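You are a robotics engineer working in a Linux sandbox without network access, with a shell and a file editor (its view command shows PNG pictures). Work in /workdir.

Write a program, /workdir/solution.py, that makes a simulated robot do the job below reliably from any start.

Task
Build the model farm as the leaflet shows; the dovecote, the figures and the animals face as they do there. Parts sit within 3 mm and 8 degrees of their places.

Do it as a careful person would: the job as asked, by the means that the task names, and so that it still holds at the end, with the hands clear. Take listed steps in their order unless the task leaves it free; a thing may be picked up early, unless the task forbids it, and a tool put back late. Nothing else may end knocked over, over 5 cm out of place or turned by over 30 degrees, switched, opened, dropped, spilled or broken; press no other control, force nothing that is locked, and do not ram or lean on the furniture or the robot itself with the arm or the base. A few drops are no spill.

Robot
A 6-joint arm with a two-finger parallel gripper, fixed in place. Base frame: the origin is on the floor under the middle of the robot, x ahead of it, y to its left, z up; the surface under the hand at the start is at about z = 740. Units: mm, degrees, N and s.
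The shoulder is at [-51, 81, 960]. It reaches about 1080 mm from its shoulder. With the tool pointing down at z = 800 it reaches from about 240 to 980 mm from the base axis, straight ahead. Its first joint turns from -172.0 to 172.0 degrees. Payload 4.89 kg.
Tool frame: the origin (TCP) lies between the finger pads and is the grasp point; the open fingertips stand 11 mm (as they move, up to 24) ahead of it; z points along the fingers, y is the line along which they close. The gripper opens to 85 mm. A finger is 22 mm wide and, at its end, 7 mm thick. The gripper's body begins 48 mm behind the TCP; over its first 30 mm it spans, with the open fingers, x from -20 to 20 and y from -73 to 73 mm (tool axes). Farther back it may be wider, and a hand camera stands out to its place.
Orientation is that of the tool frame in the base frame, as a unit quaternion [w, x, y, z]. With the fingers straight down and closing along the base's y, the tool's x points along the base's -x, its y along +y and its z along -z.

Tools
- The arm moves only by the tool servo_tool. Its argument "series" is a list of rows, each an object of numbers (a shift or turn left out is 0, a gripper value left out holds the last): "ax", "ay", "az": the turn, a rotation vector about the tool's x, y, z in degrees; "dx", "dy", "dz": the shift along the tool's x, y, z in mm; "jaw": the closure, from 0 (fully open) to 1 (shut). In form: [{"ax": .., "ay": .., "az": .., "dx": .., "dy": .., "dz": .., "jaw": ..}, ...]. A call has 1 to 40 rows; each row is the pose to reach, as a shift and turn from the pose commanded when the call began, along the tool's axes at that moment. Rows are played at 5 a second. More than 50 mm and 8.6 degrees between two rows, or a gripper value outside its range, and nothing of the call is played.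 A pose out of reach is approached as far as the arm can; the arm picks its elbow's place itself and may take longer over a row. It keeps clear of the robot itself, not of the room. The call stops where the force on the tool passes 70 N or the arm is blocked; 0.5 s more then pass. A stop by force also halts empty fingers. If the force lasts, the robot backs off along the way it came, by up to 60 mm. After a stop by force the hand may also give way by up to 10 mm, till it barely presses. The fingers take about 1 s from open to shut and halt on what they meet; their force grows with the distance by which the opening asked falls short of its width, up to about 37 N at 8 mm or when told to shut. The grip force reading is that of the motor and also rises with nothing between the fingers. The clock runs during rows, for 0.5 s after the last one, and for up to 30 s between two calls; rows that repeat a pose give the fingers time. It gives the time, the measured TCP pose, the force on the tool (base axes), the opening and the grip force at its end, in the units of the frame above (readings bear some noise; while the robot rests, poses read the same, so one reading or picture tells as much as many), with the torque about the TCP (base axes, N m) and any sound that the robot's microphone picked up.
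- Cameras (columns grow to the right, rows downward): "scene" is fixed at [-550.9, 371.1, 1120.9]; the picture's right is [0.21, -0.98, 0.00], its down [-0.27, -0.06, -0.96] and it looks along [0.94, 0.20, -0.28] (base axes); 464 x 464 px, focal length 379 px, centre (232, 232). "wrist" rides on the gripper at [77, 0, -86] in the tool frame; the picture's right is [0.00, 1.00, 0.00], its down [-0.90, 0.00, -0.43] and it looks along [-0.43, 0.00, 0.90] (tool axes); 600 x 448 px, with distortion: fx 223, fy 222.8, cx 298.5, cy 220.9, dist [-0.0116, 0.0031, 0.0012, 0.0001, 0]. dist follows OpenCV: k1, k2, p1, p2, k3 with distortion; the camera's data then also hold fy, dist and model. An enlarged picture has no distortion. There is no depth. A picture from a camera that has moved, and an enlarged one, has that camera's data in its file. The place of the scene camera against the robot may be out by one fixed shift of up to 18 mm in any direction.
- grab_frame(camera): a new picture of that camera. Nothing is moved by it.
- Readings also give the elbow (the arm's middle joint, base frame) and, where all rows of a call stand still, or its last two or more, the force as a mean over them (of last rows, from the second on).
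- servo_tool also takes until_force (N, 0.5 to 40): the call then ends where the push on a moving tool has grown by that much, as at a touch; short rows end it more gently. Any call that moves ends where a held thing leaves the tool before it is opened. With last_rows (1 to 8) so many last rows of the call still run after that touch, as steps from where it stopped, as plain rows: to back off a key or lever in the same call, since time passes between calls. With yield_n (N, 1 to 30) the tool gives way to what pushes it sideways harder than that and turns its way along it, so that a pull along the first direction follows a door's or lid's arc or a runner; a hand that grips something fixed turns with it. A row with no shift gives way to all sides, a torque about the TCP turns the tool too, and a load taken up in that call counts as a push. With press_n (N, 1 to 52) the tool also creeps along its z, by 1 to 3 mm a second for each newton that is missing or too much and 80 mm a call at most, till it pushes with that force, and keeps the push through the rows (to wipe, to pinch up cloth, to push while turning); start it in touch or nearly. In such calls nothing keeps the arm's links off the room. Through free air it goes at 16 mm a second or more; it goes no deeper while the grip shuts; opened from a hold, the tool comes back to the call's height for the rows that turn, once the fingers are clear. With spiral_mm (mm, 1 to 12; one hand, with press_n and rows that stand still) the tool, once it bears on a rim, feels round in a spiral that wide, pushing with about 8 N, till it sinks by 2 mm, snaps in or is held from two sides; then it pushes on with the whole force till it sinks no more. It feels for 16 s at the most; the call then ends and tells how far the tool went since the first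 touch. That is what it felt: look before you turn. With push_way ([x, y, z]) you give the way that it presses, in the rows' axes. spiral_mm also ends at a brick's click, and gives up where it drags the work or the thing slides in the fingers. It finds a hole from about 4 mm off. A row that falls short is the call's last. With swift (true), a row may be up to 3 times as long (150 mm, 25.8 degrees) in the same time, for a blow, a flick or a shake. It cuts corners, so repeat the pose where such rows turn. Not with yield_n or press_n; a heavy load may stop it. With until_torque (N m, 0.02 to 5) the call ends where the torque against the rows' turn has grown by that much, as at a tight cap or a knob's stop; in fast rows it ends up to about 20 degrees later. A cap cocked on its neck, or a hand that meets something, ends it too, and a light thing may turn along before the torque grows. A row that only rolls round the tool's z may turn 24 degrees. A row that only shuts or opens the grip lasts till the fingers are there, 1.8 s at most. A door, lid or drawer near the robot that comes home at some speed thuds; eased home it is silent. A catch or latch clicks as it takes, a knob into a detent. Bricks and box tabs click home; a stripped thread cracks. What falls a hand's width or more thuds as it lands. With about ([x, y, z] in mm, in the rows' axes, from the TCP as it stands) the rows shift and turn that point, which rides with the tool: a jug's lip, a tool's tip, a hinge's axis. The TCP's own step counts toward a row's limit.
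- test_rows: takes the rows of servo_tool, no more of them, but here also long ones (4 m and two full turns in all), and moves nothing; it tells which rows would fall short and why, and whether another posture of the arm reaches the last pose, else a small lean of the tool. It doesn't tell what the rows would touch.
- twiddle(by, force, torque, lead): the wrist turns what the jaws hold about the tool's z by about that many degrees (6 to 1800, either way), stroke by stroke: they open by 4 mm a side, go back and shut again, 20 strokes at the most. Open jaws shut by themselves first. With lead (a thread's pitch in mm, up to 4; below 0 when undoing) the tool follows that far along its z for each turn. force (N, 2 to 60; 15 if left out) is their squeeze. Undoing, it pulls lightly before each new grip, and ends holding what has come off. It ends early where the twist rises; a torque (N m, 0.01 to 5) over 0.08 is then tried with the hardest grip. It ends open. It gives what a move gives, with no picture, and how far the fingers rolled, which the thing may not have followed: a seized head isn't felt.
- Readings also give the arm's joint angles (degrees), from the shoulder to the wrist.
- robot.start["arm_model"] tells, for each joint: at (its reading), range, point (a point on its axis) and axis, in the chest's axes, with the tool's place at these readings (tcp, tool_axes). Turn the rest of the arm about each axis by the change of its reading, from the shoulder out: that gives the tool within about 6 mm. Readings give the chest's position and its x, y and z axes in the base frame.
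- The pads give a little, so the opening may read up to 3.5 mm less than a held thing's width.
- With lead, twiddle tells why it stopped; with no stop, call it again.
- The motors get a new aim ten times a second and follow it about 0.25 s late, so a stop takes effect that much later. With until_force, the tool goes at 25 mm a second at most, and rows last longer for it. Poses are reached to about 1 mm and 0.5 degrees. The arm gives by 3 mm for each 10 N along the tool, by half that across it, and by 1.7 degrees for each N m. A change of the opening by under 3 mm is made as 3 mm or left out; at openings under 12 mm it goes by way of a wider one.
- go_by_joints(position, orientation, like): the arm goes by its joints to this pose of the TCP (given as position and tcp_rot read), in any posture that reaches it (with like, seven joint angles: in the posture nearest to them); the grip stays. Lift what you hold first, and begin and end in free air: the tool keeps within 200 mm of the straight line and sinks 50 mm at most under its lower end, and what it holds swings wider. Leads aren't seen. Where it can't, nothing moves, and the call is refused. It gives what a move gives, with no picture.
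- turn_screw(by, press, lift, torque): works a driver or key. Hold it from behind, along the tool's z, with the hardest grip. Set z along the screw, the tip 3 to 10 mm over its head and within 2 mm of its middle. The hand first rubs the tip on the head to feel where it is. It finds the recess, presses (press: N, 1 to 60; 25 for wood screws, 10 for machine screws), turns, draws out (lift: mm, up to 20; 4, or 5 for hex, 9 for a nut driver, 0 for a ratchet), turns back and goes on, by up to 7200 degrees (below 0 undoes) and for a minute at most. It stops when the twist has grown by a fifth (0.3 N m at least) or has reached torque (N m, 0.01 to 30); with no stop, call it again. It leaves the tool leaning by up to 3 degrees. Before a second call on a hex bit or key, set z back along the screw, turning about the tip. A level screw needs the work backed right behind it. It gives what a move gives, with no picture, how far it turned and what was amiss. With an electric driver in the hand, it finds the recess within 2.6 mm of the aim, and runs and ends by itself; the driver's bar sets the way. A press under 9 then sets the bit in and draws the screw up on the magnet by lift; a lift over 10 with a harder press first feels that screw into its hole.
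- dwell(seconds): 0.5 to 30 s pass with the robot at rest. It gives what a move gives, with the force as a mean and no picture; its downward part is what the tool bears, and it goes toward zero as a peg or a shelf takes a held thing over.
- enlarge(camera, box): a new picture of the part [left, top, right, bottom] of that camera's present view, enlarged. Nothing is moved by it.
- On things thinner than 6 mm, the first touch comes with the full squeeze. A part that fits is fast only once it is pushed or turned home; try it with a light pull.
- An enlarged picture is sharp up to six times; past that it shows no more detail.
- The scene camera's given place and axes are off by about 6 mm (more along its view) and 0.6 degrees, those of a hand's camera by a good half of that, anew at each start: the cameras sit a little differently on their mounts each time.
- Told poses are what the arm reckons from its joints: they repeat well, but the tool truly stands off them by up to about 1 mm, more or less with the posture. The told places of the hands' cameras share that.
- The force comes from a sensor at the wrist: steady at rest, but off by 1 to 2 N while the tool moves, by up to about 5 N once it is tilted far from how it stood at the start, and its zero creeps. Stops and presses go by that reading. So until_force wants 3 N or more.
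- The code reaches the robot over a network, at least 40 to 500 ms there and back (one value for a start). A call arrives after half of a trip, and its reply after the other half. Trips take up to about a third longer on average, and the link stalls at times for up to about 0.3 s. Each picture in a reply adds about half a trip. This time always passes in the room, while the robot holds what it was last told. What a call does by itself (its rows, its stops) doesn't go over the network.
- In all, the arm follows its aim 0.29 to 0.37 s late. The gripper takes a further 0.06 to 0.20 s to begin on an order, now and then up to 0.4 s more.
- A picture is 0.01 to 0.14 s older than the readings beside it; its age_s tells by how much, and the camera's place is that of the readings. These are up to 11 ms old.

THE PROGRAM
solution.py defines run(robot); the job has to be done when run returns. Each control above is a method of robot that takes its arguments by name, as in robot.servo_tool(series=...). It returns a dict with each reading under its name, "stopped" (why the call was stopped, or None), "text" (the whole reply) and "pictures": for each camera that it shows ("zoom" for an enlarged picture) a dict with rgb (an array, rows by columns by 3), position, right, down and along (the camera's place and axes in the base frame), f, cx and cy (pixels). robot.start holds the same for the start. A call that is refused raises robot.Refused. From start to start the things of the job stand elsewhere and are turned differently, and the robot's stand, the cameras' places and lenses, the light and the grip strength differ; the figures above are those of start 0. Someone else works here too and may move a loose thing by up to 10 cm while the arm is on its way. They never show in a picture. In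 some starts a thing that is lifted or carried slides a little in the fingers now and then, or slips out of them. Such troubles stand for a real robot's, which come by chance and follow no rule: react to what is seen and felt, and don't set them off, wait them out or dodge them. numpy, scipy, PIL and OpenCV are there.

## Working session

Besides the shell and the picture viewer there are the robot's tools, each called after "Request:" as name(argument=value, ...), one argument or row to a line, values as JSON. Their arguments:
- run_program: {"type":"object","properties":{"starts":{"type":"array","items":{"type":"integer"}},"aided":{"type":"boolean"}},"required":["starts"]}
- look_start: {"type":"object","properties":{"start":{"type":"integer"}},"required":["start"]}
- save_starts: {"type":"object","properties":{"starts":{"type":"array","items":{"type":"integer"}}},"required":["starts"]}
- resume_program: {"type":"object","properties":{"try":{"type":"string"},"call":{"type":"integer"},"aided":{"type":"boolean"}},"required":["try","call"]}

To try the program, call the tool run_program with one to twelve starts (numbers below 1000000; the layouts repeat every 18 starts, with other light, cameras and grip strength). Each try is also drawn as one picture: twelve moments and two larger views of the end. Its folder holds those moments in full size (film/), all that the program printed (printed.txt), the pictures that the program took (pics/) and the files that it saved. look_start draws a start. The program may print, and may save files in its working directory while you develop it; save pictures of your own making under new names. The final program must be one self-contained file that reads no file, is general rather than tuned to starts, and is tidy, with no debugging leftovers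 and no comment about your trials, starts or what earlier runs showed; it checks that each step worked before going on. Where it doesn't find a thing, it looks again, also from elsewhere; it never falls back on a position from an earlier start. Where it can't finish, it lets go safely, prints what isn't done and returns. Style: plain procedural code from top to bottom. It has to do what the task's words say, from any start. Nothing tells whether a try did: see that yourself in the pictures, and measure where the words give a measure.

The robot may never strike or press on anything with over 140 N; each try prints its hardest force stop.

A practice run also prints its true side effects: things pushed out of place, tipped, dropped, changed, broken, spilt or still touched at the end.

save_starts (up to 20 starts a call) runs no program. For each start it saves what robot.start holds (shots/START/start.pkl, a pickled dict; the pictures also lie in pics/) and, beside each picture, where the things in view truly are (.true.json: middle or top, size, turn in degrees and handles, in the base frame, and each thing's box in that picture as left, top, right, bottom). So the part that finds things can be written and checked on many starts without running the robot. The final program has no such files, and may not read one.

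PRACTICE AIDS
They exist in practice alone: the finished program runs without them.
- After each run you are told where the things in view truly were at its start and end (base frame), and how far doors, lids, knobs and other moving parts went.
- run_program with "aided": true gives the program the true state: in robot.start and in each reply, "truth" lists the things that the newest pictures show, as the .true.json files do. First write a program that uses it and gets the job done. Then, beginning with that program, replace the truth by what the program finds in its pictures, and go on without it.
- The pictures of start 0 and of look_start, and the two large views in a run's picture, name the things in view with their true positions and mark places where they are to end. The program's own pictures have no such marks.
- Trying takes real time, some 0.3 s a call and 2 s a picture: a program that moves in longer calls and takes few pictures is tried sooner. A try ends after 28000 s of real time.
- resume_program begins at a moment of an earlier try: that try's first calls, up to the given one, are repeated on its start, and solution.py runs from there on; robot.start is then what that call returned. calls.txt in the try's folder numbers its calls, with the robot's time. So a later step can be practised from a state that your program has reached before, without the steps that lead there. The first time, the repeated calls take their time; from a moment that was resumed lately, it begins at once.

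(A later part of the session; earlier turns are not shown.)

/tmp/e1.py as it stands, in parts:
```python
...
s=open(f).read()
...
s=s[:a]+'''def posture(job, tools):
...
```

Request:
run_program(
  starts=[1807,1810,1811,1812,1813,1815],
  aided=true,
)

```text
start 1807: the program ran to its end; ended at 1610 s after 716 calls; force stops 0; side effects: none; picture: runs/023_start1807/film.png
truly, at the start (base frame, mm): long barn wall middle [353.0, 686.0, 789.0], turned -45.0 degrees; short barn wall middle [213.0, 818.0, 746.0], turned 58.0 degrees; short barn wall middle [219.0, 714.0, 789.0], turned -45.0 degrees; barn post middle [269.0, 672.0, 788.0], turned -45.0 degrees; barn post middle [304.0, 636.0, 788.0], turned -45.0 degrees; clay donkey middle [345.0, 596.0, 780.0], turned -45.0 degrees; barn beam middle [287.0, 396.0, 758.0], turned -53.0 degrees; barn roof middle [205.0, 549.0, 779.0], turned 28.0 degrees; dovecote foot middle [693.0, 325.0, 782.0], turned -45.0 degrees; dovecote loft middle [527.0, 187.0, 777.0], turned -45.0 degrees; dovecote roof middle [548.0, 94.0, 775.0], turned -100.0 degrees; brass finial middle [486.0, 226.0, 773.0], turned -76.0 degrees; model cypress middle [813.0, 226.0, 807.0], turned -45.0 degrees; model cypress middle [764.0, 177.0, 807.0], turned -45.0 degrees; model well middle [749.0, 269.0, 768.0], turned -45.0 degrees; well canopy middle [621.0, 43.0, 759.0], turned -91.0 degrees
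truly, at the end (base frame, mm): long barn wall middle [488.0, 538.0, 799.0], turned -45.0 degrees; short barn wall middle [424.0, 557.0, 799.0], turned -44.0 degrees; barn post middle [394.0, 527.0, 798.0], turned 45.0 degrees; barn post middle [478.0, 444.0, 798.0], turned 45.0 degrees; clay donkey middle [458.0, 504.0, 790.0], turned -44.0 degrees; barn beam middle [436.0, 485.0, 831.0], turned -45.0 degrees; barn roof middle [462.0, 513.0, 857.0], turned 136.0 degrees; dovecote foot middle [580.0, 410.0, 792.0], turned -45.0 degrees; dovecote loft middle [581.0, 410.0, 839.0], turned -45.0 degrees; dovecote roof middle [580.0, 411.0, 879.0], turned -45.0 degrees; brass finial middle [580.0, 411.0, 912.0], turned 65.0 degrees; model cypress middle [624.0, 381.0, 817.0], turned -135.0 degrees; model cypress middle [554.0, 460.0, 817.0], turned -135.0 degrees; model well middle [493.0, 365.0, 778.0], turned 135.0 degrees; well canopy middle [493.0, 365.0, 808.0], turned 135.0 degrees; clay shepherd middle [360.0, 483.0, 796.0], turned -45.0 degrees
The farm is built.

start 1810: the program ran to its end; ended at 911 s after 392 calls; force stops 0; side effects: none; picture: runs/023_start1810/film.png
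truly, at the start (base frame, mm): long barn wall middle [283.0, 615.0, 789.0], turned -45.0 degrees; short barn wall middle [202.0, 697.0, 789.0], turned -45.0 degrees; short barn wall middle [103.0, 606.0, 789.0], turned -60.0 degrees; barn post middle [198.0, 601.0, 788.0], turned -45.0 degrees; barn post middle [233.0, 566.0, 788.0], turned -45.0 degrees; clay donkey middle [274.0, 525.0, 780.0], turned -45.0 degrees; barn beam middle [312.0, 185.0, 758.0], turned 128.0 degrees; barn roof middle [127.0, 443.0, 779.0], turned -102.0 degrees; dovecote foot middle [622.0, 255.0, 782.0], turned -45.0 degrees; dovecote loft middle [456.0, 117.0, 777.0], turned -45.0 degrees; dovecote roof middle [513.0, 53.0, 775.0], turned -45.0 degrees; brass finial middle [360.0, 257.0, 773.0], turned -73.0 degrees; model cypress middle [742.0, 156.0, 807.0], turned -45.0 degrees; model cypress middle [693.0, 106.0, 807.0], turned -45.0 degrees; model well middle [679.0, 198.0, 768.0], turned -45.0 degrees; well canopy middle [625.0, -120.0, 747.0], turned 40.0 degrees
truly, at the end (base frame, mm): short barn wall middle [437.0, 403.0, 799.0], turned 135.0 degrees; short barn wall middle [353.0, 486.0, 799.0], turned 135.0 degrees; barn post middle [324.0, 456.0, 798.0], turned -135.0 degrees; barn post middle [407.0, 373.0, 798.0], turned 45.0 degrees; clay donkey middle [388.0, 433.0, 790.0], turned -45.0 degrees; barn beam middle [366.0, 414.0, 831.0], turned -45.0 degrees; barn roof middle [393.0, 441.0, 857.0], turned 135.0 degrees; dovecote foot middle [510.0, 339.0, 792.0], turned -45.0 degrees; dovecote loft middle [510.0, 339.0, 839.0], turned -45.0 degrees; dovecote roof middle [510.0, 339.0, 879.0], turned -45.0 degrees; brass finial middle [510.0, 339.0, 912.0], turned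 -102.0 degrees; model cypress middle [553.0, 309.0, 817.0], turned 45.0 degrees; model cypress middle [484.0, 389.0, 817.0], turned -137.0 degrees; model well middle [422.0, 294.0, 778.0], turned 135.0 degrees; well canopy middle [423.0, 294.0, 808.0], turned -45.0 degrees; clay shepherd middle [290.0, 413.0, 796.0], turned -45.0 degrees
The farm is built.

start 1811: the program ran to its end; ended at 941 s after 442 calls; force stops 0; side effects: none; picture: runs/023_start1811/film.png
truly, at the start (base frame, mm): long barn wall middle [389.0, 721.0, 789.0], turned -45.0 degrees; short barn wall middle [278.0, 644.0, 789.0], turned -46.0 degrees; short barn wall middle [103.0, 717.0, 746.0], turned -49.0 degrees; barn post middle [304.0, 707.0, 788.0], turned -45.0 degrees; barn post middle [339.0, 672.0, 788.0], turned -45.0 degrees; clay donkey middle [333.0, 425.0, 780.0], turned 12.0 degrees; barn beam middle [274.0, 481.0, 758.0], turned 42.0 degrees; barn roof middle [197.0, 568.0, 779.0], turned 117.0 degrees; dovecote foot middle [728.0, 361.0, 782.0], turned -45.0 degrees; dovecote loft middle [562.0, 223.0, 777.0], turned -45.0 degrees; dovecote roof middle [619.0, 159.0, 775.0], turned -45.0 degrees; brass finial middle [397.0, 368.0, 773.0], turned 52.0 degrees; model cypress middle [848.0, 262.0, 807.0], turned -45.0 degrees; model cypress middle [799.0, 212.0, 807.0], turned -45.0 degrees; model well middle [785.0, 304.0, 768.0], turned -45.0 degrees; well canopy middle [706.0, -2.0, 763.0], turned 38.0 degrees
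truly, at the end (base frame, mm): long barn wall middle [523.0, 573.0, 799.0], turned -45.0 degrees; short barn wall middle [459.0, 592.0, 799.0], turned -45.0 degrees; short barn wall middle [543.0, 508.0, 799.0], turned -45.0 degrees; barn post middle [430.0, 562.0, 798.0], turned 45.0 degrees; barn post middle [513.0, 479.0, 798.0], turned -45.0 degrees; clay donkey middle [492.0, 539.0, 790.0], turned -45.0 degrees; barn beam middle [472.0, 521.0, 831.0], turned -45.0 degrees; barn roof middle [499.0, 547.0, 857.0], turned -45.0 degrees; dovecote foot middle [615.0, 445.0, 792.0], turned -45.0 degrees; dovecote loft middle [616.0, 445.0, 839.0], turned -45.0 degrees; dovecote roof middle [616.0, 446.0, 879.0], turned 45.0 degrees; brass finial middle [616.0, 446.0, 912.0], turned 124.0 degrees; model cypress middle [659.0, 416.0, 817.0], turned 45.0 degrees; model cypress middle [590.0, 496.0, 817.0], turned -134.0 degrees; model well middle [528.0, 401.0, 778.0], turned -45.0 degrees; well canopy middle [527.0, 401.0, 808.0], turned -45.0 degrees
The farm is built.

start 1812: the program ran to its end; ended at 1703 s after 781 calls; force stops 0; side effects: none; picture: runs/023_start1812/film.png
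truly, at the start (base frame, mm): long barn wall middle [353.0, 757.0, 789.0], turned -45.0 degrees; short barn wall middle [272.0, 838.0, 789.0], turned -45.0 degrees; short barn wall middle [131.0, 733.0, 789.0], turned 174.0 degrees; barn post middle [269.0, 743.0, 788.0], turned -45.0 degrees; barn post middle [304.0, 707.0, 788.0], turned -45.0 degrees; clay donkey middle [289.0, 532.0, 780.0], turned 125.0 degrees; barn beam middle [315.0, 401.0, 758.0], turned -72.0 degrees; barn roof middle [163.0, 604.0, 779.0], turned 141.0 degrees; dovecote foot middle [693.0, 396.0, 782.0], turned -45.0 degrees; dovecote loft middle [527.0, 258.0, 777.0], turned -45.0 degrees; dovecote roof middle [583.0, 195.0, 775.0], turned -45.0 degrees; brass finial middle [474.0, 295.0, 773.0], turned 3.0 degrees; model cypress middle [813.0, 297.0, 807.0], turned -45.0 degrees; model cypress middle [764.0, 248.0, 807.0], turned -45.0 degrees; model well middle [749.0, 340.0, 768.0], turned -45.0 degrees; well canopy middle [655.0, 76.0, 763.0], turned 43.0 degrees
truly, at the end (base frame, mm): long barn wall middle [454.0, 643.0, 808.0], turned -45.0 degrees; short barn wall middle [508.0, 545.0, 799.0], turned 135.0 degrees; short barn wall middle [424.0, 628.0, 799.0], turned 135.0 degrees; barn post middle [396.0, 599.0, 798.0], turned -135.0 degrees; barn post middle [478.0, 515.0, 798.0], turned -45.0 degrees; clay donkey middle [459.0, 575.0, 790.0], turned -45.0 degrees; barn beam middle [437.0, 557.0, 831.0], turned -45.0 degrees; barn roof middle [466.0, 583.0, 862.0], turned -45.0 degrees; dovecote foot middle [670.0, 567.0, 776.0], turned -48.0 degrees; dovecote loft middle [580.0, 481.0, 788.0], turned -45.0 degrees; dovecote roof middle [583.0, 195.0, 775.0], turned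 -45.0 degrees; brass finial middle [474.0, 295.0, 773.0], turned 3.0 degrees; model cypress middle [813.0, 297.0, 807.0], turned -45.0 degrees; model cypress middle [764.0, 248.0, 807.0], turned -45.0 degrees; model well middle [494.0, 437.0, 778.0], turned 135.0 degrees; well canopy middle [494.0, 437.0, 808.0], turned 135.0 degrees
Not done: long wall, donkey, beam, barn roof, dovecote loft, dovecote roof, finial, cypress, cypress, sheep, shepherd, flower seller, hen keeper

start 1813: the program ran to its end; ended at 1399 s after 630 calls; force stops 0; side effects: none; picture: runs/023_start1813/film.png
truly, at the start (base frame, mm): long barn wall middle [389.0, 721.0, 789.0], turned -45.0 degrees; short barn wall middle [252.0, 655.0, 789.0], turned -45.0 degrees; short barn wall middle [173.0, 711.0, 789.0], turned -96.0 degrees; barn post middle [304.0, 707.0, 788.0], turned -45.0 degrees; barn post middle [339.0, 672.0, 788.0], turned -45.0 degrees; clay donkey middle [318.0, 520.0, 780.0], turned 43.0 degrees; barn beam middle [416.0, 320.0, 758.0], turned 128.0 degrees; barn roof middle [187.0, 564.0, 779.0], turned -50.0 degrees; dovecote foot middle [728.0, 361.0, 782.0], turned -45.0 degrees; dovecote loft middle [562.0, 223.0, 777.0], turned -45.0 degrees; dovecote roof middle [619.0, 159.0, 775.0], turned -45.0 degrees; brass finial middle [279.0, 438.0, 773.0], turned -121.0 degrees; model cypress middle [849.0, 262.0, 807.0], turned -45.0 degrees; model cypress middle [799.0, 212.0, 807.0], turned -45.0 degrees; model well middle [785.0, 304.0, 768.0], turned -45.0 degrees; well canopy middle [676.0, 45.0, 758.0], turned -101.0 degrees
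truly, at the end (base frame, mm): long barn wall middle [523.0, 573.0, 799.0], turned -45.0 degrees; short barn wall middle [542.0, 509.0, 799.0], turned -45.0 degrees; short barn wall middle [459.0, 593.0, 799.0], turned -45.0 degrees; barn post middle [429.0, 563.0, 798.0], turned 45.0 degrees; barn post middle [513.0, 479.0, 798.0], turned 45.0 degrees; clay donkey middle [492.0, 540.0, 790.0], turned -45.0 degrees; barn beam middle [472.0, 521.0, 831.0], turned 135.0 degrees; barn roof middle [498.0, 548.0, 857.0], turned 135.0 degrees; dovecote foot middle [615.0, 446.0, 792.0], turned -45.0 degrees; dovecote loft middle [615.0, 445.0, 839.0], turned -45.0 degrees; dovecote roof middle [616.0, 445.0, 879.0], turned -135.0 degrees; brass finial middle [616.0, 445.0, 912.0], turned -27.0 degrees; model cypress middle [659.0, 416.0, 817.0], turned 45.0 degrees; model cypress middle [589.0, 495.0, 817.0], turned 135.0 degrees; model well middle [528.0, 401.0, 778.0], turned 135.0 degrees; well canopy middle [527.0, 400.0, 808.0], turned -45.0 degrees
The farm is built.

start 1815: the program ran to its end; ended at 958 s after 378 calls; force stops 0; side effects: none; picture: runs/023_start1815/film.png
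truly, at the start (base frame, mm): long barn wall middle [353.0, 686.0, 789.0], turned -45.0 degrees; short barn wall middle [272.0, 767.0, 789.0], turned -45.0 degrees; short barn wall middle [209.0, 652.0, 789.0], turned 32.0 degrees; barn post middle [269.0, 672.0, 788.0], turned -45.0 degrees; barn post middle [304.0, 636.0, 788.0], turned -45.0 degrees; clay donkey middle [345.0, 596.0, 780.0], turned -45.0 degrees; barn beam middle [253.0, 494.0, 758.0], turned 44.0 degrees; barn roof middle [140.0, 569.0, 779.0], turned 57.0 degrees; dovecote foot middle [693.0, 325.0, 782.0], turned -45.0 degrees; dovecote loft middle [527.0, 187.0, 777.0], turned -45.0 degrees; dovecote roof middle [583.0, 124.0, 775.0], turned -45.0 degrees; brass finial middle [411.0, 211.0, 761.0], turned -139.0 degrees; model cypress middle [813.0, 226.0, 807.0], turned -45.0 degrees; model cypress middle [764.0, 177.0, 807.0], turned -45.0 degrees; model well middle [749.0, 269.0, 768.0], turned -45.0 degrees; well canopy middle [762.0, 111.0, 768.0], turned 34.0 degrees
truly, at the end (base frame, mm): short barn wall middle [507.0, 473.0, 799.0], turned 135.0 degrees; short barn wall middle [424.0, 557.0, 799.0], turned -44.0 degrees; barn post middle [478.0, 444.0, 798.0], turned -45.0 degrees; barn post middle [394.0, 527.0, 798.0], turned 45.0 degrees; clay donkey middle [458.0, 504.0, 790.0], turned -45.0 degrees; barn beam middle [437.0, 485.0, 831.0], turned 135.0 degrees; barn roof middle [462.0, 512.0, 857.0], turned 135.0 degrees; dovecote foot middle [580.0, 410.0, 792.0], turned -45.0 degrees; dovecote loft middle [580.0, 410.0, 839.0], turned -45.0 degrees; dovecote roof middle [579.0, 410.0, 879.0], turned -45.0 degrees; brass finial middle [579.0, 409.0, 912.0], turned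 -43.0 degrees; model cypress middle [554.0, 460.0, 817.0], turned -134.0 degrees; model cypress middle [624.0, 380.0, 817.0], turned -135.0 degrees; model well middle [492.0, 365.0, 778.0], turned -45.0 degrees; well canopy middle [492.0, 364.0, 808.0], turned 135.0 degrees; clay shepherd middle [360.0, 483.0, 796.0], turned -45.0 degrees
The farm is built.
```

```bash
cd /workdir/dev; cat > odd.sh <<'E'
#!/bin/bash
python sm.py "$@" | grep -v -P '^\d+ [a-z ]+ c\d+ w\d+ T[\d.]+ g[\d.]+ h[\d.]+( h[\d.]+ s[\d.na]+)? d-?[01]\.\d T(0\.[6-9]\d|1.00)$' | cut -c1-${W:-520}
E
chmod +x odd.sh; W=900 ./odd.sh 023_start1812; ./odd.sh 023_start18{07,10,11,13,15}
```

```text
== 023_start1812
198 long wall c1 w12 T0.99 g12.0 h0.07 h0.03 s0.89 d26.7 PR26.6 d36.9 GA26.9 h0.05 h0.03 s0.83 d-0.2 T0.43
252 post c2 w14 T0.99 g14.0 h0.94 h0.92 s1.00 d8.5 PR0.5 T0.89
401 barn roof c3 w18 T0.84 g18.0 h0.73 h0.74 s0.97 d10.2 PR5.8 d12.2 GA5.2 h0.44 h0.47 s0.93 d0.7 T0.52
456 well c2 w38 T0.99 g38.0 H#212:0.71>0.99[-1,3,0d] h0.93 s1.00 d8.3 PR8.2 d12.6 GA2.6 h0.98 h0.95 s1.00 d6.9 SP0.0 T1.00
549 canopy HOP c27 w40 T0.97 g40.0 h0.92
622 dovecote loft c1 w48 T0.99 g48.0 h0.57 h0.36 s0.34 d33.1 PR32.6 d33.4 GA25.4 h0.69 h0.70 s0.36 d7.1 SP5.7 d8.0 GA0.0 h0.66 h0.70 s0.40 d7.1 d6.9 d7.0 d7.1 d7.3 d7.0 d6.9 d7.0 d7.2 d6.7 d7.2 d7.2 d6.9 d8.1 GA0.1 h0.66 h0.69 s0.40 d6.9 d7.0 d6.8 d7.1 d7.1 d7.0 d6.9 d7.2 d7.2 d6.7 d6.9 d7.0 d7.1 h0.71
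881 dovecote loft c3 w48 T1.00 g48.0 h0.97 h1.00 s0.33 d5.8 PR5.6 d6.0 GA-2.0 h0.98 h0.99 s0.36 d6.0 SP4.3 d6.2 GA-1.8 h1.00 h0.99 s0.37 d6.0 d6.3 d6.2 d6.2 d6.1 d6.0 d6.0 d6.0 d6.3 d6.2 d6.2 d6.0 d6.2 d6.0 GA-2.0 h0.99 h1.00 s0.34 d6.1 d5.8 d5.9 d5.8 d6.0 d6.0 d6.1 d6.0 d6.0 d5.7 d5.5 d6.0 d5.8 H#506:0.44>1.00[0,5,-0d]
1148 dovecote loft c3 w48 T1.00 g48.0 h0.97 h0.99 s0.36 d6.0 PR5.8 d6.1 GA-1.9 h0.97 h1.00 s0.38 d5.8 SP4.5 d-16.4 GA-24.4 h0.95 h0.98 s0.48 d-16.2 T0.35 <1258 lost long wall 0.24 0.16> <long wall 0.17 [-75. 70. 10.] t0 y0> <dovecote loft> <long wall 0.46F [117. 215. 214.] t88 y-121> <dovecote loft 0.59 [212. 146. 134.] t110 y-10> <1336 lost barn roof 0.35 0.67> <barn roof 0.48 [-75. 36. 78.] t0 y0> <long wall 0.18 [-76. 70. 10.] t0 y-0> <dovecote loft> <barn roof 0.47 [-75. 36. 158.] t89 y73> <long wall 0.40 [318. 122. 67.] t92 y58> <dovecote loft 0.38 [ 548. -269. 7.] t60 y-81> <1429 lost donkey 0.3 0.45> <1429 lost beam 0.34 1.12> <barn roof 0.52 [-75. 36. 78.] t0 y0> <long wall 0.25 [-75. 70. 10.] t0 y-0> <dovecote loft> <beam 0.13 [-75. -2. 73.] t0 y-0> <donkey 0.04 [-75. 25. 10.] t0 y0> <barn roof 0.87 [-75. 37. 84.] t5 y-180> <long wall 0.59 [333. 74. 167.] t89 y-162> <dovecote lo
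== 023_start1807
100 short wall c1 w12 T0.99 g12.1 h1.00 h1.00 s0.78 d9.4 PR4.0 T1.00
160 short wall c19 w38 T0.85 g37.8 H#86:0.70>0.96[1,7,5d] h0.97 s0.72 d9.6 d16.3 GA6.3 h0.61 h0.62 s0.72 d9.1 d8.8 d9.1 d9.0 d8.8 d9.1 d9.0 d8.8 d9.0 d9.1 d8.9 d9.0 d8.9 d9.8 GA-0.2 h0.62 h0.63 s0.96 d9.2 d9.4 d8.9 d9.3 d9.3 d9.5 d9.3 d9.1 d9.3 d9.1 d9.3 d9.3 d9.3 d10.0 GA0.0 h0.65 h0.63 s0.94 d9.2 d9.5 d9.2 d9.2 d9.4 d9.1 d9.1 d9.3 d9.0 d9.3 d9.1 d9.3 d9.2 h0.42
556 post c2 w14 T0.98 g14.0 h0.98 h0.89 s1.00 d7.6 PR-0.4 T0.93
593 post c2 w14 T0.97 g14.0 h0.98 h0.79 s0.95 d7.9 PR0.8 T0.97
667 beam c3 w18 T0.79 g17.9 H#317:0.76>0.97[0,3,-2d] h0.92 snan d-2.5 T0.87
781 dovecote foot c1 w48 T0.96 g48.0 h0.83 h0.90 s0.84 d7.2 PR-0.0 T0.96
972 cypress c10 w21 T0.90 g20.7 h0.77 H#444:0.79>1.00[-0,8,7d] snan d6.0 PR5.9 d13.6 GA3.6 h0.78 H#454:0.69>0.95[-0,-0,7d] s0.75 d10.4 d10.5 d10.3 d10.4 d10.5 d10.4 d10.5 d10.4 d10.4 d10.4 d10.6 d10.4 d10.2 d10.2 GA0.2 h0.72 H#499:0.75>1.00[-0,4,7d] s0.67 d6.5 d6.5 d6.5 d6.6 d6.5 d6.6 d6.7 d6.6 d6.5 d6.7 d6.4 d6.6 d6.5 d10.1 GA0.1 h0.89 H#544:0.62>0.98[-0,4,7d] s1.00 d6.6 d6.6 d6.7 d6.7 d6.7 d6.9 d7.0 d6.7 d6.7 d6.7 d7.0 d7.1 d6.7 h0.65
1311 cypress c10 w21 T0.90 g20.7 h0.84 H#600:0.64>0.95[0,4,7d] snan d6.2 d9.8 GA-0.2 h0.77 H#609:0.71>0.95[-0,4,-0d] snan d-2.7 T0.95
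1452 shepherd c4 w19 T0.90 g19.1 h0.84 h0.87 s0.75 d1.7 PR1.7 T0.81
1489 flower seller c4 w14 T0.84 g13.3 h0.95 h0.95 s0.81 d8.0 PR-0.2 T0.74
1525 hen keeper c1 w19 T0.88 g19.1 h0.85 h0.91 s0.80 d8.8 PR0.1 T0.69 <1575 lost short wall 0.37 0.19> <short wall 0.28 [-134. 39. 10.] t0 y0> <short wall 0.56F [113. 90. 154.] t151 y0> <short wall 0.84 [-134. 39. 10.] t0 y1>
== 023_start1810
273 post c2 w14 T0.97 g14.0 h1.00 h0.96 s1.00 d1.9 PR-0.0 T0.90
492 canopy c21 w40 T0.98 g39.6 h0.99 h0.98 s1.00 d-0.1 T0.85 <note straighten 3.42 1.55> s0.86 T0.92
650 cypress c10 w21 T0.85 g21.1 H#290:0.64>0.96[0,4,-0d] h0.82 snan d-3.6 T0.89
702 cypress c5 w24 T0.93 g23.9 h0.83 h0.83 s1.00 d9.8 PR9.8 d10.0 GA0.0 h0.82 h0.78 s1.00 d0.4 T0.80
793 shepherd c4 w19 T0.91 g19.2 h0.90 h0.91 s0.96 d1.9 PR1.6 T0.83
== 023_start1811
149 short wall c14 w38 T0.86 g38.0 h0.82 h0.92 s0.92 d9.8 d9.6 GA-0.4 h0.82 h0.94 s0.88 d10.5 d10.5 d10.5 d10.4 d10.5 d10.3 d0.5 T0.84
304 post c2 w14 T1.00 g14.0 h1.00 h0.92 s0.99 d5.6 PR-0.2 T0.96
432 well c2 w38 T0.98 g38.0 h0.97 h0.96 s0.99 d7.3 PR-0.3 T0.99
501 canopy HOP c27 w40 T0.95 g40.0 h0.90
669 cypress c10 w21 T0.89 g21.2 h0.58 H#327:0.66>1.00[0,0,0d] snan d8.1 d10.2 GA0.2 h0.76 h0.99 snan d9.7 d9.2 d8.6 d10.0 d9.7 d0.2 T0.83
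763 cypress c5 w24 T0.91 g23.9 h0.71 h0.75 s0.97 d8.2 PR-0.1 T0.86
799 sheep c2 w34 T0.95 g33.1 H#380:0.50>0.76[1,0,-5d] h0.77 s0.95 d8.8 PR3.5 T0.71
832 shepherd c3 w19 T0.89 g19.6 h0.86 h0.92 s0.86 d8.9 PR1.2 T0.73
== 023_start1813
727 shepherd c4 w19 T0.93 g19.1 H#325:0.57>0.95[1,4,2d] h0.95 s0.98 d2.6 PR2.3 d17.8 GA7.8 h0.85 h0.85 s0.96 d8.3 SP7.2 d10.3 GA0.3 h0.79 h0.82 s0.97 d7.5 d8.6 d7.4 d7.8 d7.5 d7.8 d9.6 d7.5 d7.2 d9.4 d7.6 d9.4 d7.2 d10.3 GA0.3 h0.75 h0.81 s0.97 d7.3 d9.3 d7.5 d9.5 d7.3 d7.8 d9.3 d7.6 d7.2 d9.3 d7.7 d9.2 d7.3 h0.82
985 shepherd c3 w19 T0.71 g19.1 h0.85 h0.80 s0.88 d12.9 PR12.7 d12.9 GA2.9 h0.80 h0.79 s0.80 d9.8 SP8.8 d9.6 GA-0.4 h0.78 h0.78 s0.82 d9.1 d9.0 d9.7 d9.0 d9.8 d9.6 d8.9 d9.7 d9.6 d9.4 d9.7 d8.7 d9.8 d9.5 GA-0.5 h0.87 h0.76 s0.82 d8.9 d9.2 d9.8 d9.2 d9.8 d9.9 d9.2 d9.7 d9.9 d9.2 d9.8 d9.1 d9.7 h0.84
1234 shepherd c5 w14 T0.68 g14.1 h0.79 h0.78 s0.81 d10.2 PR10.1 d9.8 GA-0.2 h0.79 h0.84 s0.82 d10.3 SP9.7 d10.1 GA0.1 h0.75 H#585:0.67>0.94[0,0,7d] s1.00 d4.4 PR0.8 T0.81
1350 hen keeper c1 w19 T0.88 g19.1 h0.80 h0.88 s0.98 d3.4 PR3.2 T0.77
== 023_start1815
293 post c2 w14 T1.00 g14.1 h1.00 h0.97 s0.87 d8.7 PR2.6 T0.99
486 dovecote foot c1 w48 T0.98 g48.0 h0.90 h0.83 s0.82 d8.3 PR0.2 T0.98
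740 cypress c5 w24 T0.91 g24.0 h0.81 h0.82 s0.96 d8.9 PR0.2 T0.85
791 sheep c2 w34 T0.97 g33.2 h0.77 h0.77 s0.97 d7.3 PR1.4 T0.70
```

View /workdir/runs/023_start1812/film.png

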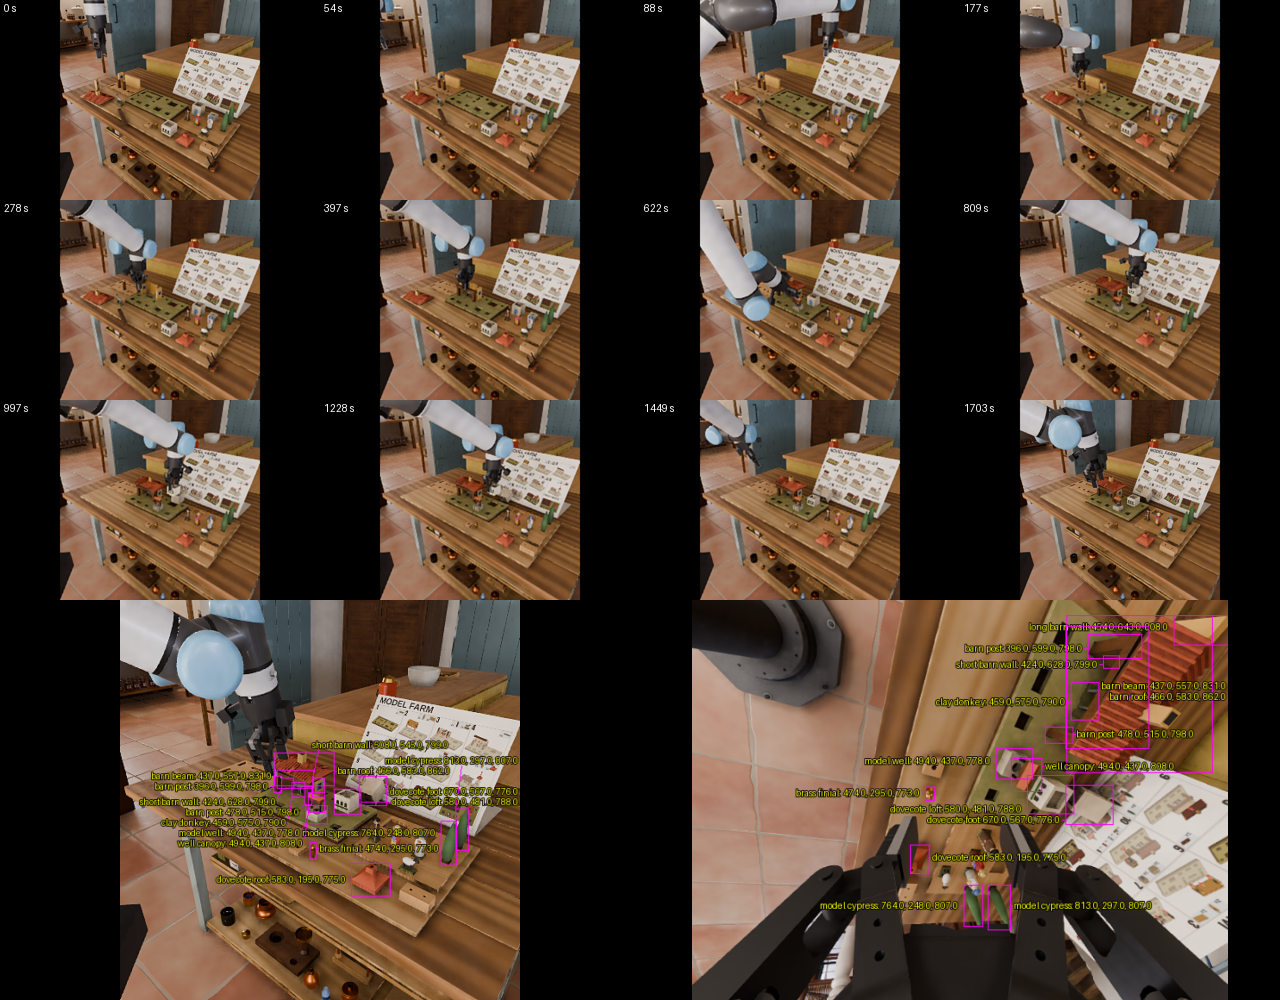

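```bash
cd /workdir/dev; wc -l src/*.py; cat src/i_work.py
```

```text
  200 src/a_geom.py
  189 src/b_parts.py
   77 src/c_kinds.py
  134 src/d_see.py
  238 src/e_arm.py
  132 src/f_plate.py
  284 src/g_search.py
  210 src/h_plan.py
  371 src/i_work.py
   47 src/j_run.py
 1882 total


# ------------------------------------------------------------------------------------------------------------ finding

def sitter(job, place):
    """The part that sits in a place, or None."""
    play = 10 if place.kind.build is canopy else 3.2
    return next((part for part in job.parts if part.kind is place.kind and part.pose is not None
                 and distance(part.kind, part.pose, place.pose) < play), None)


def lose(part):
    part.last, part.pose = part.last if part.pose is None else part.pose, None


def track_plate(job, views):
    """The plate lies loose: if the views show that it has been pushed, all that is on it goes along."""
    others = [(shape, T, 1.5) for shape, T, _ in obstacles(job)[1:]]
    T, shares = fit_pose(job.lawn, job.plate, views, others, (6, 4, 2, 1), (3, 3, .05, .01, .01, 1))
    shift = T @ inverse(job.plate)
    trace(job, "plate", shares[np.isfinite(shares)][:6], T[:3, 3], turn_vector(T)[2])  # DEV
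    if (shares > .6).any() and np.abs(apply(shift, job.lawn.every) - job.lawn.every).max() > 1.3:
        for thing in [part for part in (sitter(job, place) for place in job.places) if part] + job.places:
            thing.pose = shift @ thing.pose
        job.plate = T


def refit(job, part, views, reaches, slack):
    """Fits a part's pose anew. Gives the share of its edges that were matched, the pose and how many views showed it."""
    fits = [fit_pose(part.kind.shape, part.pose @ T, views, obstacles(job, part), reaches, slack) for T in part.kind.play]
    seen = [shares[np.isfinite(shares)] for _, shares in fits]
    best = np.argmax([shares.sum() / max(len(shares), 1) + .04 * (k == 0) for k, shares in enumerate(seen)])
    return seen[best].sum() / max(len(seen[best]), 1), fits[best][0], len(seen[best])


def review(job, views):
    """Checks each known part that two or more of the views show; one that is not where it was counts as lost."""
    track_plate(job, views)
    for part in [part for part in job.parts if part.pose is not None]:
        share, T, count = refit(job, part, views_of(part.kind, part.pose, views), (1.5, 1, .8), (1, 1, .3, .7, .7, 2))
        if count > 1:  # DEV
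            trace(job, "review", part.kind.name, float(share), distance(part.kind, part.pose, T))  # DEV
        if count > 1 and (share < .45 or distance(part.kind, part.pose, T) > 3):
            lose(part)


def survey(job, azimuths, effort=1):
    """Pictures the whole table from several sides and finds all parts."""
    tiles = [(x, y, 15) for x in (-420, -140, 140, 420) for y in ((-160, 25) if x in (-420, 140) else (25, -160))]
    views = []
    map_heights(job)
    for azimuth in azimuths:
        tiles.reverse()
        for tile in tiles:
            views += look(job, np.array(tile), (140, 95, 20), azimuth, 33, 380)
    review(job, views)
    find_parts(job, views, TABLE_AREA, effort)


def look_around(job, spot, radius, least=.7):
    """Pictures the surroundings of a spot from three sides and finds the parts there anew."""
    views = []
    map_heights(job)
    for azimuth, slant in ((-150, 35), (-30, 35), (90, 20), (-90, 42)):
        views += look(job, np.r_[spot[:2], 20], (radius + 30, radius + 30, 20), azimuth, slant, 230 + radius)
    review(job, views)
    region = [np.clip((middle - radius, middle + radius), *span) for middle, span in zip(spot, ((-560, 550), (-254, 200)))]
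    find_parts(job, views, region, 1, least)


def recover(job, part):
    """Looks for a lost part: near where it was, then all over the table, then where it was again with less rigour."""
    if part.last is not None:
        look_around(job, apply(part.last, part.kind.centre), 120)
    for azimuths, effort in (((-115, -15, 150), 2), ((-165, -65, 40), 3)):
        if part.pose is None:
            survey(job, azimuths, effort)
    if part.pose is None and part.last is not None:
        look_around(job, apply(part.last, part.kind.centre), 60, .45)
    return part.pose is not None


# ----------------------------------------------------------------------------------------------------------- handling

HOPS = np.array(sorted(itertools.product(range(-2, 3), range(-2, 3), [0]), key=np.linalg.norm)[:13])


def picture_of(job, kind, T, margin):
    points = apply(T, kind.corners)
    return snap(job, np.vstack([points + margin * way for way in (X, -X, Y, -Y)]))


def still_there(job, part, view, least, slack):
    """Checks that at least such a share of a part's edges shows where it should, and corrects its pose."""
    share, T, _ = refit(job, part, [view], (2.5, 1.5, 1, .7), slack)
    trace(job, "there", part.kind.name, share, T[:3, 3] - part.pose[:3, 3], turn_vector(T @ inverse(part.pose)))  # DEV
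    if share < least or np.linalg.norm(apply(T, part.kind.centre) - apply(part.pose, part.kind.centre)) > 6:
        lose(part)
        return False
    part.pose = T
    return True


def let_go(job, gap):
    """Opens the fingers and draws the hand back till it is clear of everything."""
    set_jaw(job, gap)
    map_heights(job)
    back = job.tool @ pose(-45 * Z)
    clear = clear_of_all(job, back, 85)
    move(job, glide(job, job.tool, back, 9) + glide(job, back, clear, 20) + [clear] * 2)


def hover(job, tool, gap):
    """Travels to a pose a little way back from this one, with the fingers so far open. Tells whether it got there."""
    map_heights(job)
    return travel(job, clear_of_all(job, tool @ pose(-45 * Z), gap), gap)


def grasp(job, tool):
    """Goes in to a pose and shuts the fingers there, unless they meet something on the way."""
    back, near = tool @ pose(-45 * Z), tool @ pose(-4 * Z)
    there = (move(job, glide(job, job.tool, back, 5) + glide(job, back, near, 5) + [near], until_force=5)
             and move(job, glide(job, job.tool, tool, 1) + [tool] * 2, until_force=5))
    if there:
        set_jaw(job, 0)
    return there


def pick_up(job, part, plan, tries):
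    """Grips a part and lifts it, if it is still where it was seen. Gives its pose in the tool's frame, or None."""
    gap = min(plan.width + plan.spare, 85)
    if not hover(job, part.pose @ plan.grip, gap):
        part.failed.append(plan.grip)
        return None
    view = picture_of(job, part.kind, part.pose, 12)
    if not still_there(job, part, view, max(.35, .68 - .08 * tries), (1.5, 1.5, .1, .1, .1, 2)):
        return None
    tool = part.pose @ plan.grip
    there = grasp(job, tool)
    trace(job, "gripped", part.kind.name, there, plan.width, job.gap)  # DEV
    if not there or not -6 < job.gap - plan.width < 3.5 or job.gap < 2:
        part.failed.append(plan.grip)
        let_go(job, gap)
        lose(part)
        return None
    off = inverse(job.tool) @ tool
    held = pose(off[:3, 3] * (1, 0, 1)) @ turn(Y, turn_vector(off)[1]) @ inverse(plan.grip)
    job.hold = job.gap
    lose(part)
    map_heights(job)
    move(job, [raised(job.tool, height) for height in (2, 5, 9, 14, 20, 20)])
    return held


def slide(job, part, shift):
    """Presses on a part with the shut fingertips and draws it along the ground."""
    points = apply(part.pose, part.kind.body.skin.at)
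    middle = apply(part.pose, part.kind.centre)
    top = np.r_[middle[:2], points[np.linalg.norm((points - middle)[:, :2], axis=1) < 8, 2].max()]
    tools = np.array([pose(top + Z * 11 * np.sin(np.radians(abs(lean)))) @ turn(Z, yaw) @ turn(Y, 180 + lean)
                      @ pose(-finger_tip(0) * Z) for yaw in range(0, 360, 15) for lean in (0, -15, 15, -30, 30)])
    costs = sum(room_cost(job, pose(step + 3 * Z) @ tools, np.zeros(len(tools), int), {0: 0})[0] for step in (0 * X, shift))
    tool = tools[costs.argmin()]
    lose(part)
    if np.isfinite(costs).any() and travel(job, clear_of_all(job, raised(tool, 25), job.gap), 0):
        if go(job, raised(tool, 5), stride=5, until_force=4) and feel(job, -Z, [.7] * 14, 3):
            move(job, [pose(shift * share) @ job.tool for share in (0, 0, .2, .4, .6, .8, 1, 1)], press_n=5,
                 push_way=downwards(job))
        go(job, raised(job.tool, 50), stride=10)


def downwards(job):
    return (-Z @ job.aim[:3, :3]).round(4).tolist()


def holding(job):
    return job.gap > max(job.hold - 3.5, 1.5)


def see_held(job, kind, held, view):
    """The pose of a held part in the tool's frame as a view shows it. As a rule it sits as it was gripped, but it
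    may have slid or turned."""
    others, reaches = obstacles(job), (2.5, 1.5, 1, .7, .5)
    twist = 1.5 if kind.build in (finial, cypress, *FIGURES) else .7
    rock = 3 if kind.build is sheep else .7
    fits = [fit_pose(kind.true, job.tool @ held, [view], others, reaches[1:], (1, .6, .5, rock, 2, twist), job.tool)]
    if fits[0][1][0] < .8:
        fits += [fit_pose(kind.true, job.tool @ pose(slid * Z) @ turn(Y, swing) @ held, [view], others, reaches,
                          (1.5, .6, 1.5, rock, 3, twist), job.tool) for slid in (0, 4, 8) for swing in (0, -7, 7)]
    merits = np.nan_to_num([shares[0] for _, shares in fits])
    best = merits.argmax() if merits.max() > max(merits[0] + .2, .7) else 0
    trace(job, "held", kind.name, best, merits[0], merits.max(), (inverse(job.tool) @ fits[best][0] @ inverse(held))[:3, 3], turn_vector(inverse(job.tool) @ fits[best][0] @ inverse(held)), "HELD", held[:3].round(4).ravel().tolist())  # DEV
    return inverse(job.tool) @ fits[best][0]


def see_seat(job, place, held, view):
    """By how much the place lies off its expected pose in this view."""
    others = [(part.kind.shape, part.pose, 1.5) for part in job.parts
              if part.pose is not None and part.kind.build not in place.bearers] + [(place.kind.shape, job.tool @ held, .6)]
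    T, shares = fit_pose(place.seat, job.plate, [view], others, (2, 1.3, .8, .5),
                         (.7, .7, .15, .01, .01, .7 if place.bearers else .1), raised(place.pose, place.kind.depth))
    seat = T @ inverse(job.plate) if shares[0] > .5 else np.eye(4)
    trace(job, "seat", shares, apply(seat, place.pose[:3, 3]) - place.pose[:3, 3], turn_vector(seat)[2])  # DEV
    return seat


def carry(job, part, held, goal, height):
    """Takes a held part over its goal, at least so high and high enough for the camera to see all of it. Gives how it
    sits in the hand, or None if it has slipped out or had to be lowered on the way."""
    kind = part.kind
    while height < 150 and blind(job, raised(goal, height)[None] @ inverse(held), goal[:3, 3] + height * Z)[0]:
        height += 20
    for _ in range(3):
        if holding(job) and travel(job, raised(goal, height) @ inverse(held), load=apply(held, kind.cloud)) and holding(job):
            return see_held(job, kind, held, picture_of(job, kind, job.tool @ held, 14))
    if holding(job):
        feel(job, -Z, [3] * 100)
    return None


def put_down(job, part, held, goal):
    """Carries a held part to a pose on open ground and lowers it till it stands."""
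    held = carry(job, part, held, goal, 22)
    if held is not None:
        target = raised(goal, 9) @ inverse(held)
        if move(job, glide(job, job.tool, target, 4) + [target], until_force=4):
            feel(job, -Z, [.7] * 28, 3)
        part.pose = raised(job.tool @ held, -height_over(job, held, goal))


def height_over(job, held, goal):
    return (job.tool @ held - goal)[2, 3]


def touch_down(job, held, goal, depth):
    """Brings a held part over its goal and lowers it till it meets something, slowly at the socket's rim and floor."""
    seat, height = goal @ inverse(held), height_over(job, held, goal)
    over = raised(seat, height)
    move(job, glide(job, job.tool, over, 2)[:-1] + [over] * 2)
    heights = np.r_[height:depth + 2.5:-1.3, depth + 2.5:depth - 2:-.6, depth - 2.5:1.5:-1, 1.5:-5:-.6]
    if move(job, [raised(seat, level) for level in heights[heights < height]], until_force=4):
        feel(job, -Z, [.8] * 15)
    trace(job, "down", height_over(job, held, goal))  # DEV


def lift_off(job, height):
    move(job, [raised(job.aim, rise) for rise in np.linspace(1, height, 4)])


def insert(job, part, gripped, held, place, plan, attempt):
    """Leads a held part from over its place into it. Tells whether it went in.

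    gripped and held are the part's poses in the hand as it was felt and as it was seen. The first attempt goes
    straight in; in the second a firm grip feels round in a spiral; any other tries spot after spot.
    """
    kind, depth, goal = part.kind, part.kind.depth, plan.goal
    firm = kind.grips.flaws[plan.number] < 5
    over = raised(goal, depth + 9) @ inverse(held)
    move(job, glide(job, job.tool, over, 4) + [over] * 2, until_force=4)
    if not blind(job, job.tool[None], goal[:3, 3] + (depth + 9) * Z)[0] and holding(job):
        view = picture_of(job, kind, job.tool @ held, 26)
        held = see_held(job, kind, held, view)
        goal = see_seat(job, place, held, view) @ goal
    for number, shift in enumerate(HOPS[:1 if attempt <= firm else None]):
        if number:
            lift_off(job, depth + 4.5 - min(height_over(job, held, goal), depth))
        if holding(job):
            touch_down(job, held, pose(shift @ job.farm[:3, :3]) @ goal, depth)
        left = height_over(job, held, goal)
        if holding(job) and 1.5 < left < (np.inf if firm and attempt < 2 else depth - 4):
            spiral = {"spiral_mm": 2.5} if attempt == 1 and left > depth - 4 else {}
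            move(job, [job.aim] * 5, press_n=8, push_way=downwards(job), **spiral)
            trace(job, "spiral" if spiral else "press", height_over(job, held, goal))  # DEV
        if holding(job) and max(height_over(job, held, goal), height_over(job, gripped, goal)) < depth / 2 - .5:
            return True
    return False


def gauge(job, held, plan, depth):
    """Touches the rim beside a socket with the held part, to feel how far this has slid out of the fingers. Gives its
    pose in the hand."""
    lift_off(job, depth + 5)
    goals = np.array([pose(apply(turn(Z, heading), 4.5 * X)) @ plan.goal for heading in (45, 135, 225, 315)])
    costs = room_cost(job, raised(goals, depth) @ inverse(held), np.full(4, plan.width), {0: 0})[0]
    touch_down(job, held, goals[costs.argmin()], depth)
    early = height_over(job, held, plan.goal) - depth
    trace(job, "gauge", early)  # DEV
    return pose(Z * early / -job.tool[2, 2]) @ held if early > 1.2 else held


def set_in(job, part, held, place, plan):
    """Carries a held part to its place and sets it in; if it will not go in, it is put down again."""
    for attempt in range(4):
        seen = carry(job, part, held, plan.goal, 22 + part.kind.depth)
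        if seen is None:
            return
        if insert(job, part, held, seen, place, plan, attempt):
            part.pose = plan.goal
            return
        if holding(job) and attempt < 3:
            held = gauge(job, held, plan, part.kind.depth)
    part.failed.append(plan.grip)
    set_aside(job, part, held, plan)


def check_place(job, part):
    """Looks whether the plate has moved and whether a part that was just let go of stands in its place."""
    view = snap(job, np.vstack([apply(part.pose, part.kind.corners), cube((*part.pose[:2, 3] * .6, 10), (110, 80, 10))]))
    track_plate(job, [view])
    still_there(job, part, view, .42, (1, 1, .5, .5, .5, 2))


def straighten(job, part, place):
    """Stands the leaning canopy upright in its holes, by a pinch across its eaves."""
    grips = part.kind.grips
    map_heights(job, part)
    costs = room_cost(job, place.pose @ grips.tools, grips.widths, {16: 0})[0] + grips.flaws
    costs[(np.abs(grips.tools[:, 1, 1]) < .99) | (grips.widths < 20)] = np.inf
    grip, gap = grips.tools[costs.argmin()], grips.widths[costs.argmin()] + 18
    trace(job, "note straighten", angle(part.pose[:3, 2], Z), costs.min())  # DEV
    if np.isfinite(costs).any() and hover(job, place.pose @ grip, gap):
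        view = picture_of(job, part.kind, place.pose, 24)
        grasp(job, see_seat(job, place, inverse(job.tool) @ part.pose, view) @ place.pose @ grip)
        let_go(job, gap)
        part.pose = place.pose
        check_place(job, part)


def set_aside(job, part, held, plan):
    """Puts a held part down on open ground, in the way that its grip allows best."""
    down = part.kind.rests[rest_costs(part.kind)[:, plan.number].argmin()]
    spot = free_spot(job, part, down, [plan.number] * 2)
    if spot is not None:
        put_down(job, part, held, spot)


def fill(job, place):
    """Makes one move towards filling a place: it finds the part, stands it up or sets it in."""
    parts = [part for part in job.parts if part.kind is place.kind
             and all(part is not sitter(job, other) for other in job.places)]
    for part in parts:
        if part.pose is None and not recover(job, part):
            place.tries += 3
    if sitter(job, place):
        return
    plans = [(find_plan(job, part, place), part) for part in parts if part.pose is not None]
    plans = sorted([entry for entry in plans if entry[0] is not None], key=lambda entry: entry[0].cost)
    if not plans:
        trace(job, "no plan", place.kind.name)  # DEV
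        for part in [part for part in parts if part.pose is not None][:1]:
            shift = find_slide(job, part, place)
            trace(job, "slide", shift)  # DEV
            if shift is not None:
                slide(job, part, shift)
        return
    plan, part = plans[0]
    trace(job, "PLAN", part.kind.name, plan.final, plan.cost, plan.width, plan.spare, plan.grip[:3, 3], "y", plan.grip[:3, 1], "z", plan.grip[:3, 2], "from", part.pose[:3, 3], "to", plan.goal[:3, 3])  # DEV
    held = pick_up(job, part, plan, place.tries)
    if held is None:
        return
    if plan.final:
        set_in(job, part, held, place, plan)
    else:
        put_down(job, part, held, plan.goal)
    part.last = job.tool @ held
    let_go(job, plan.width + (6 if plan.final else 12))
    if part is sitter(job, place):
        check_place(job, part)
    for _ in range(2):
        if part.kind.build is canopy and part is sitter(job, place) and angle(part.pose[:3, 2], Z) > 3:
            straighten(job, part, place)
```

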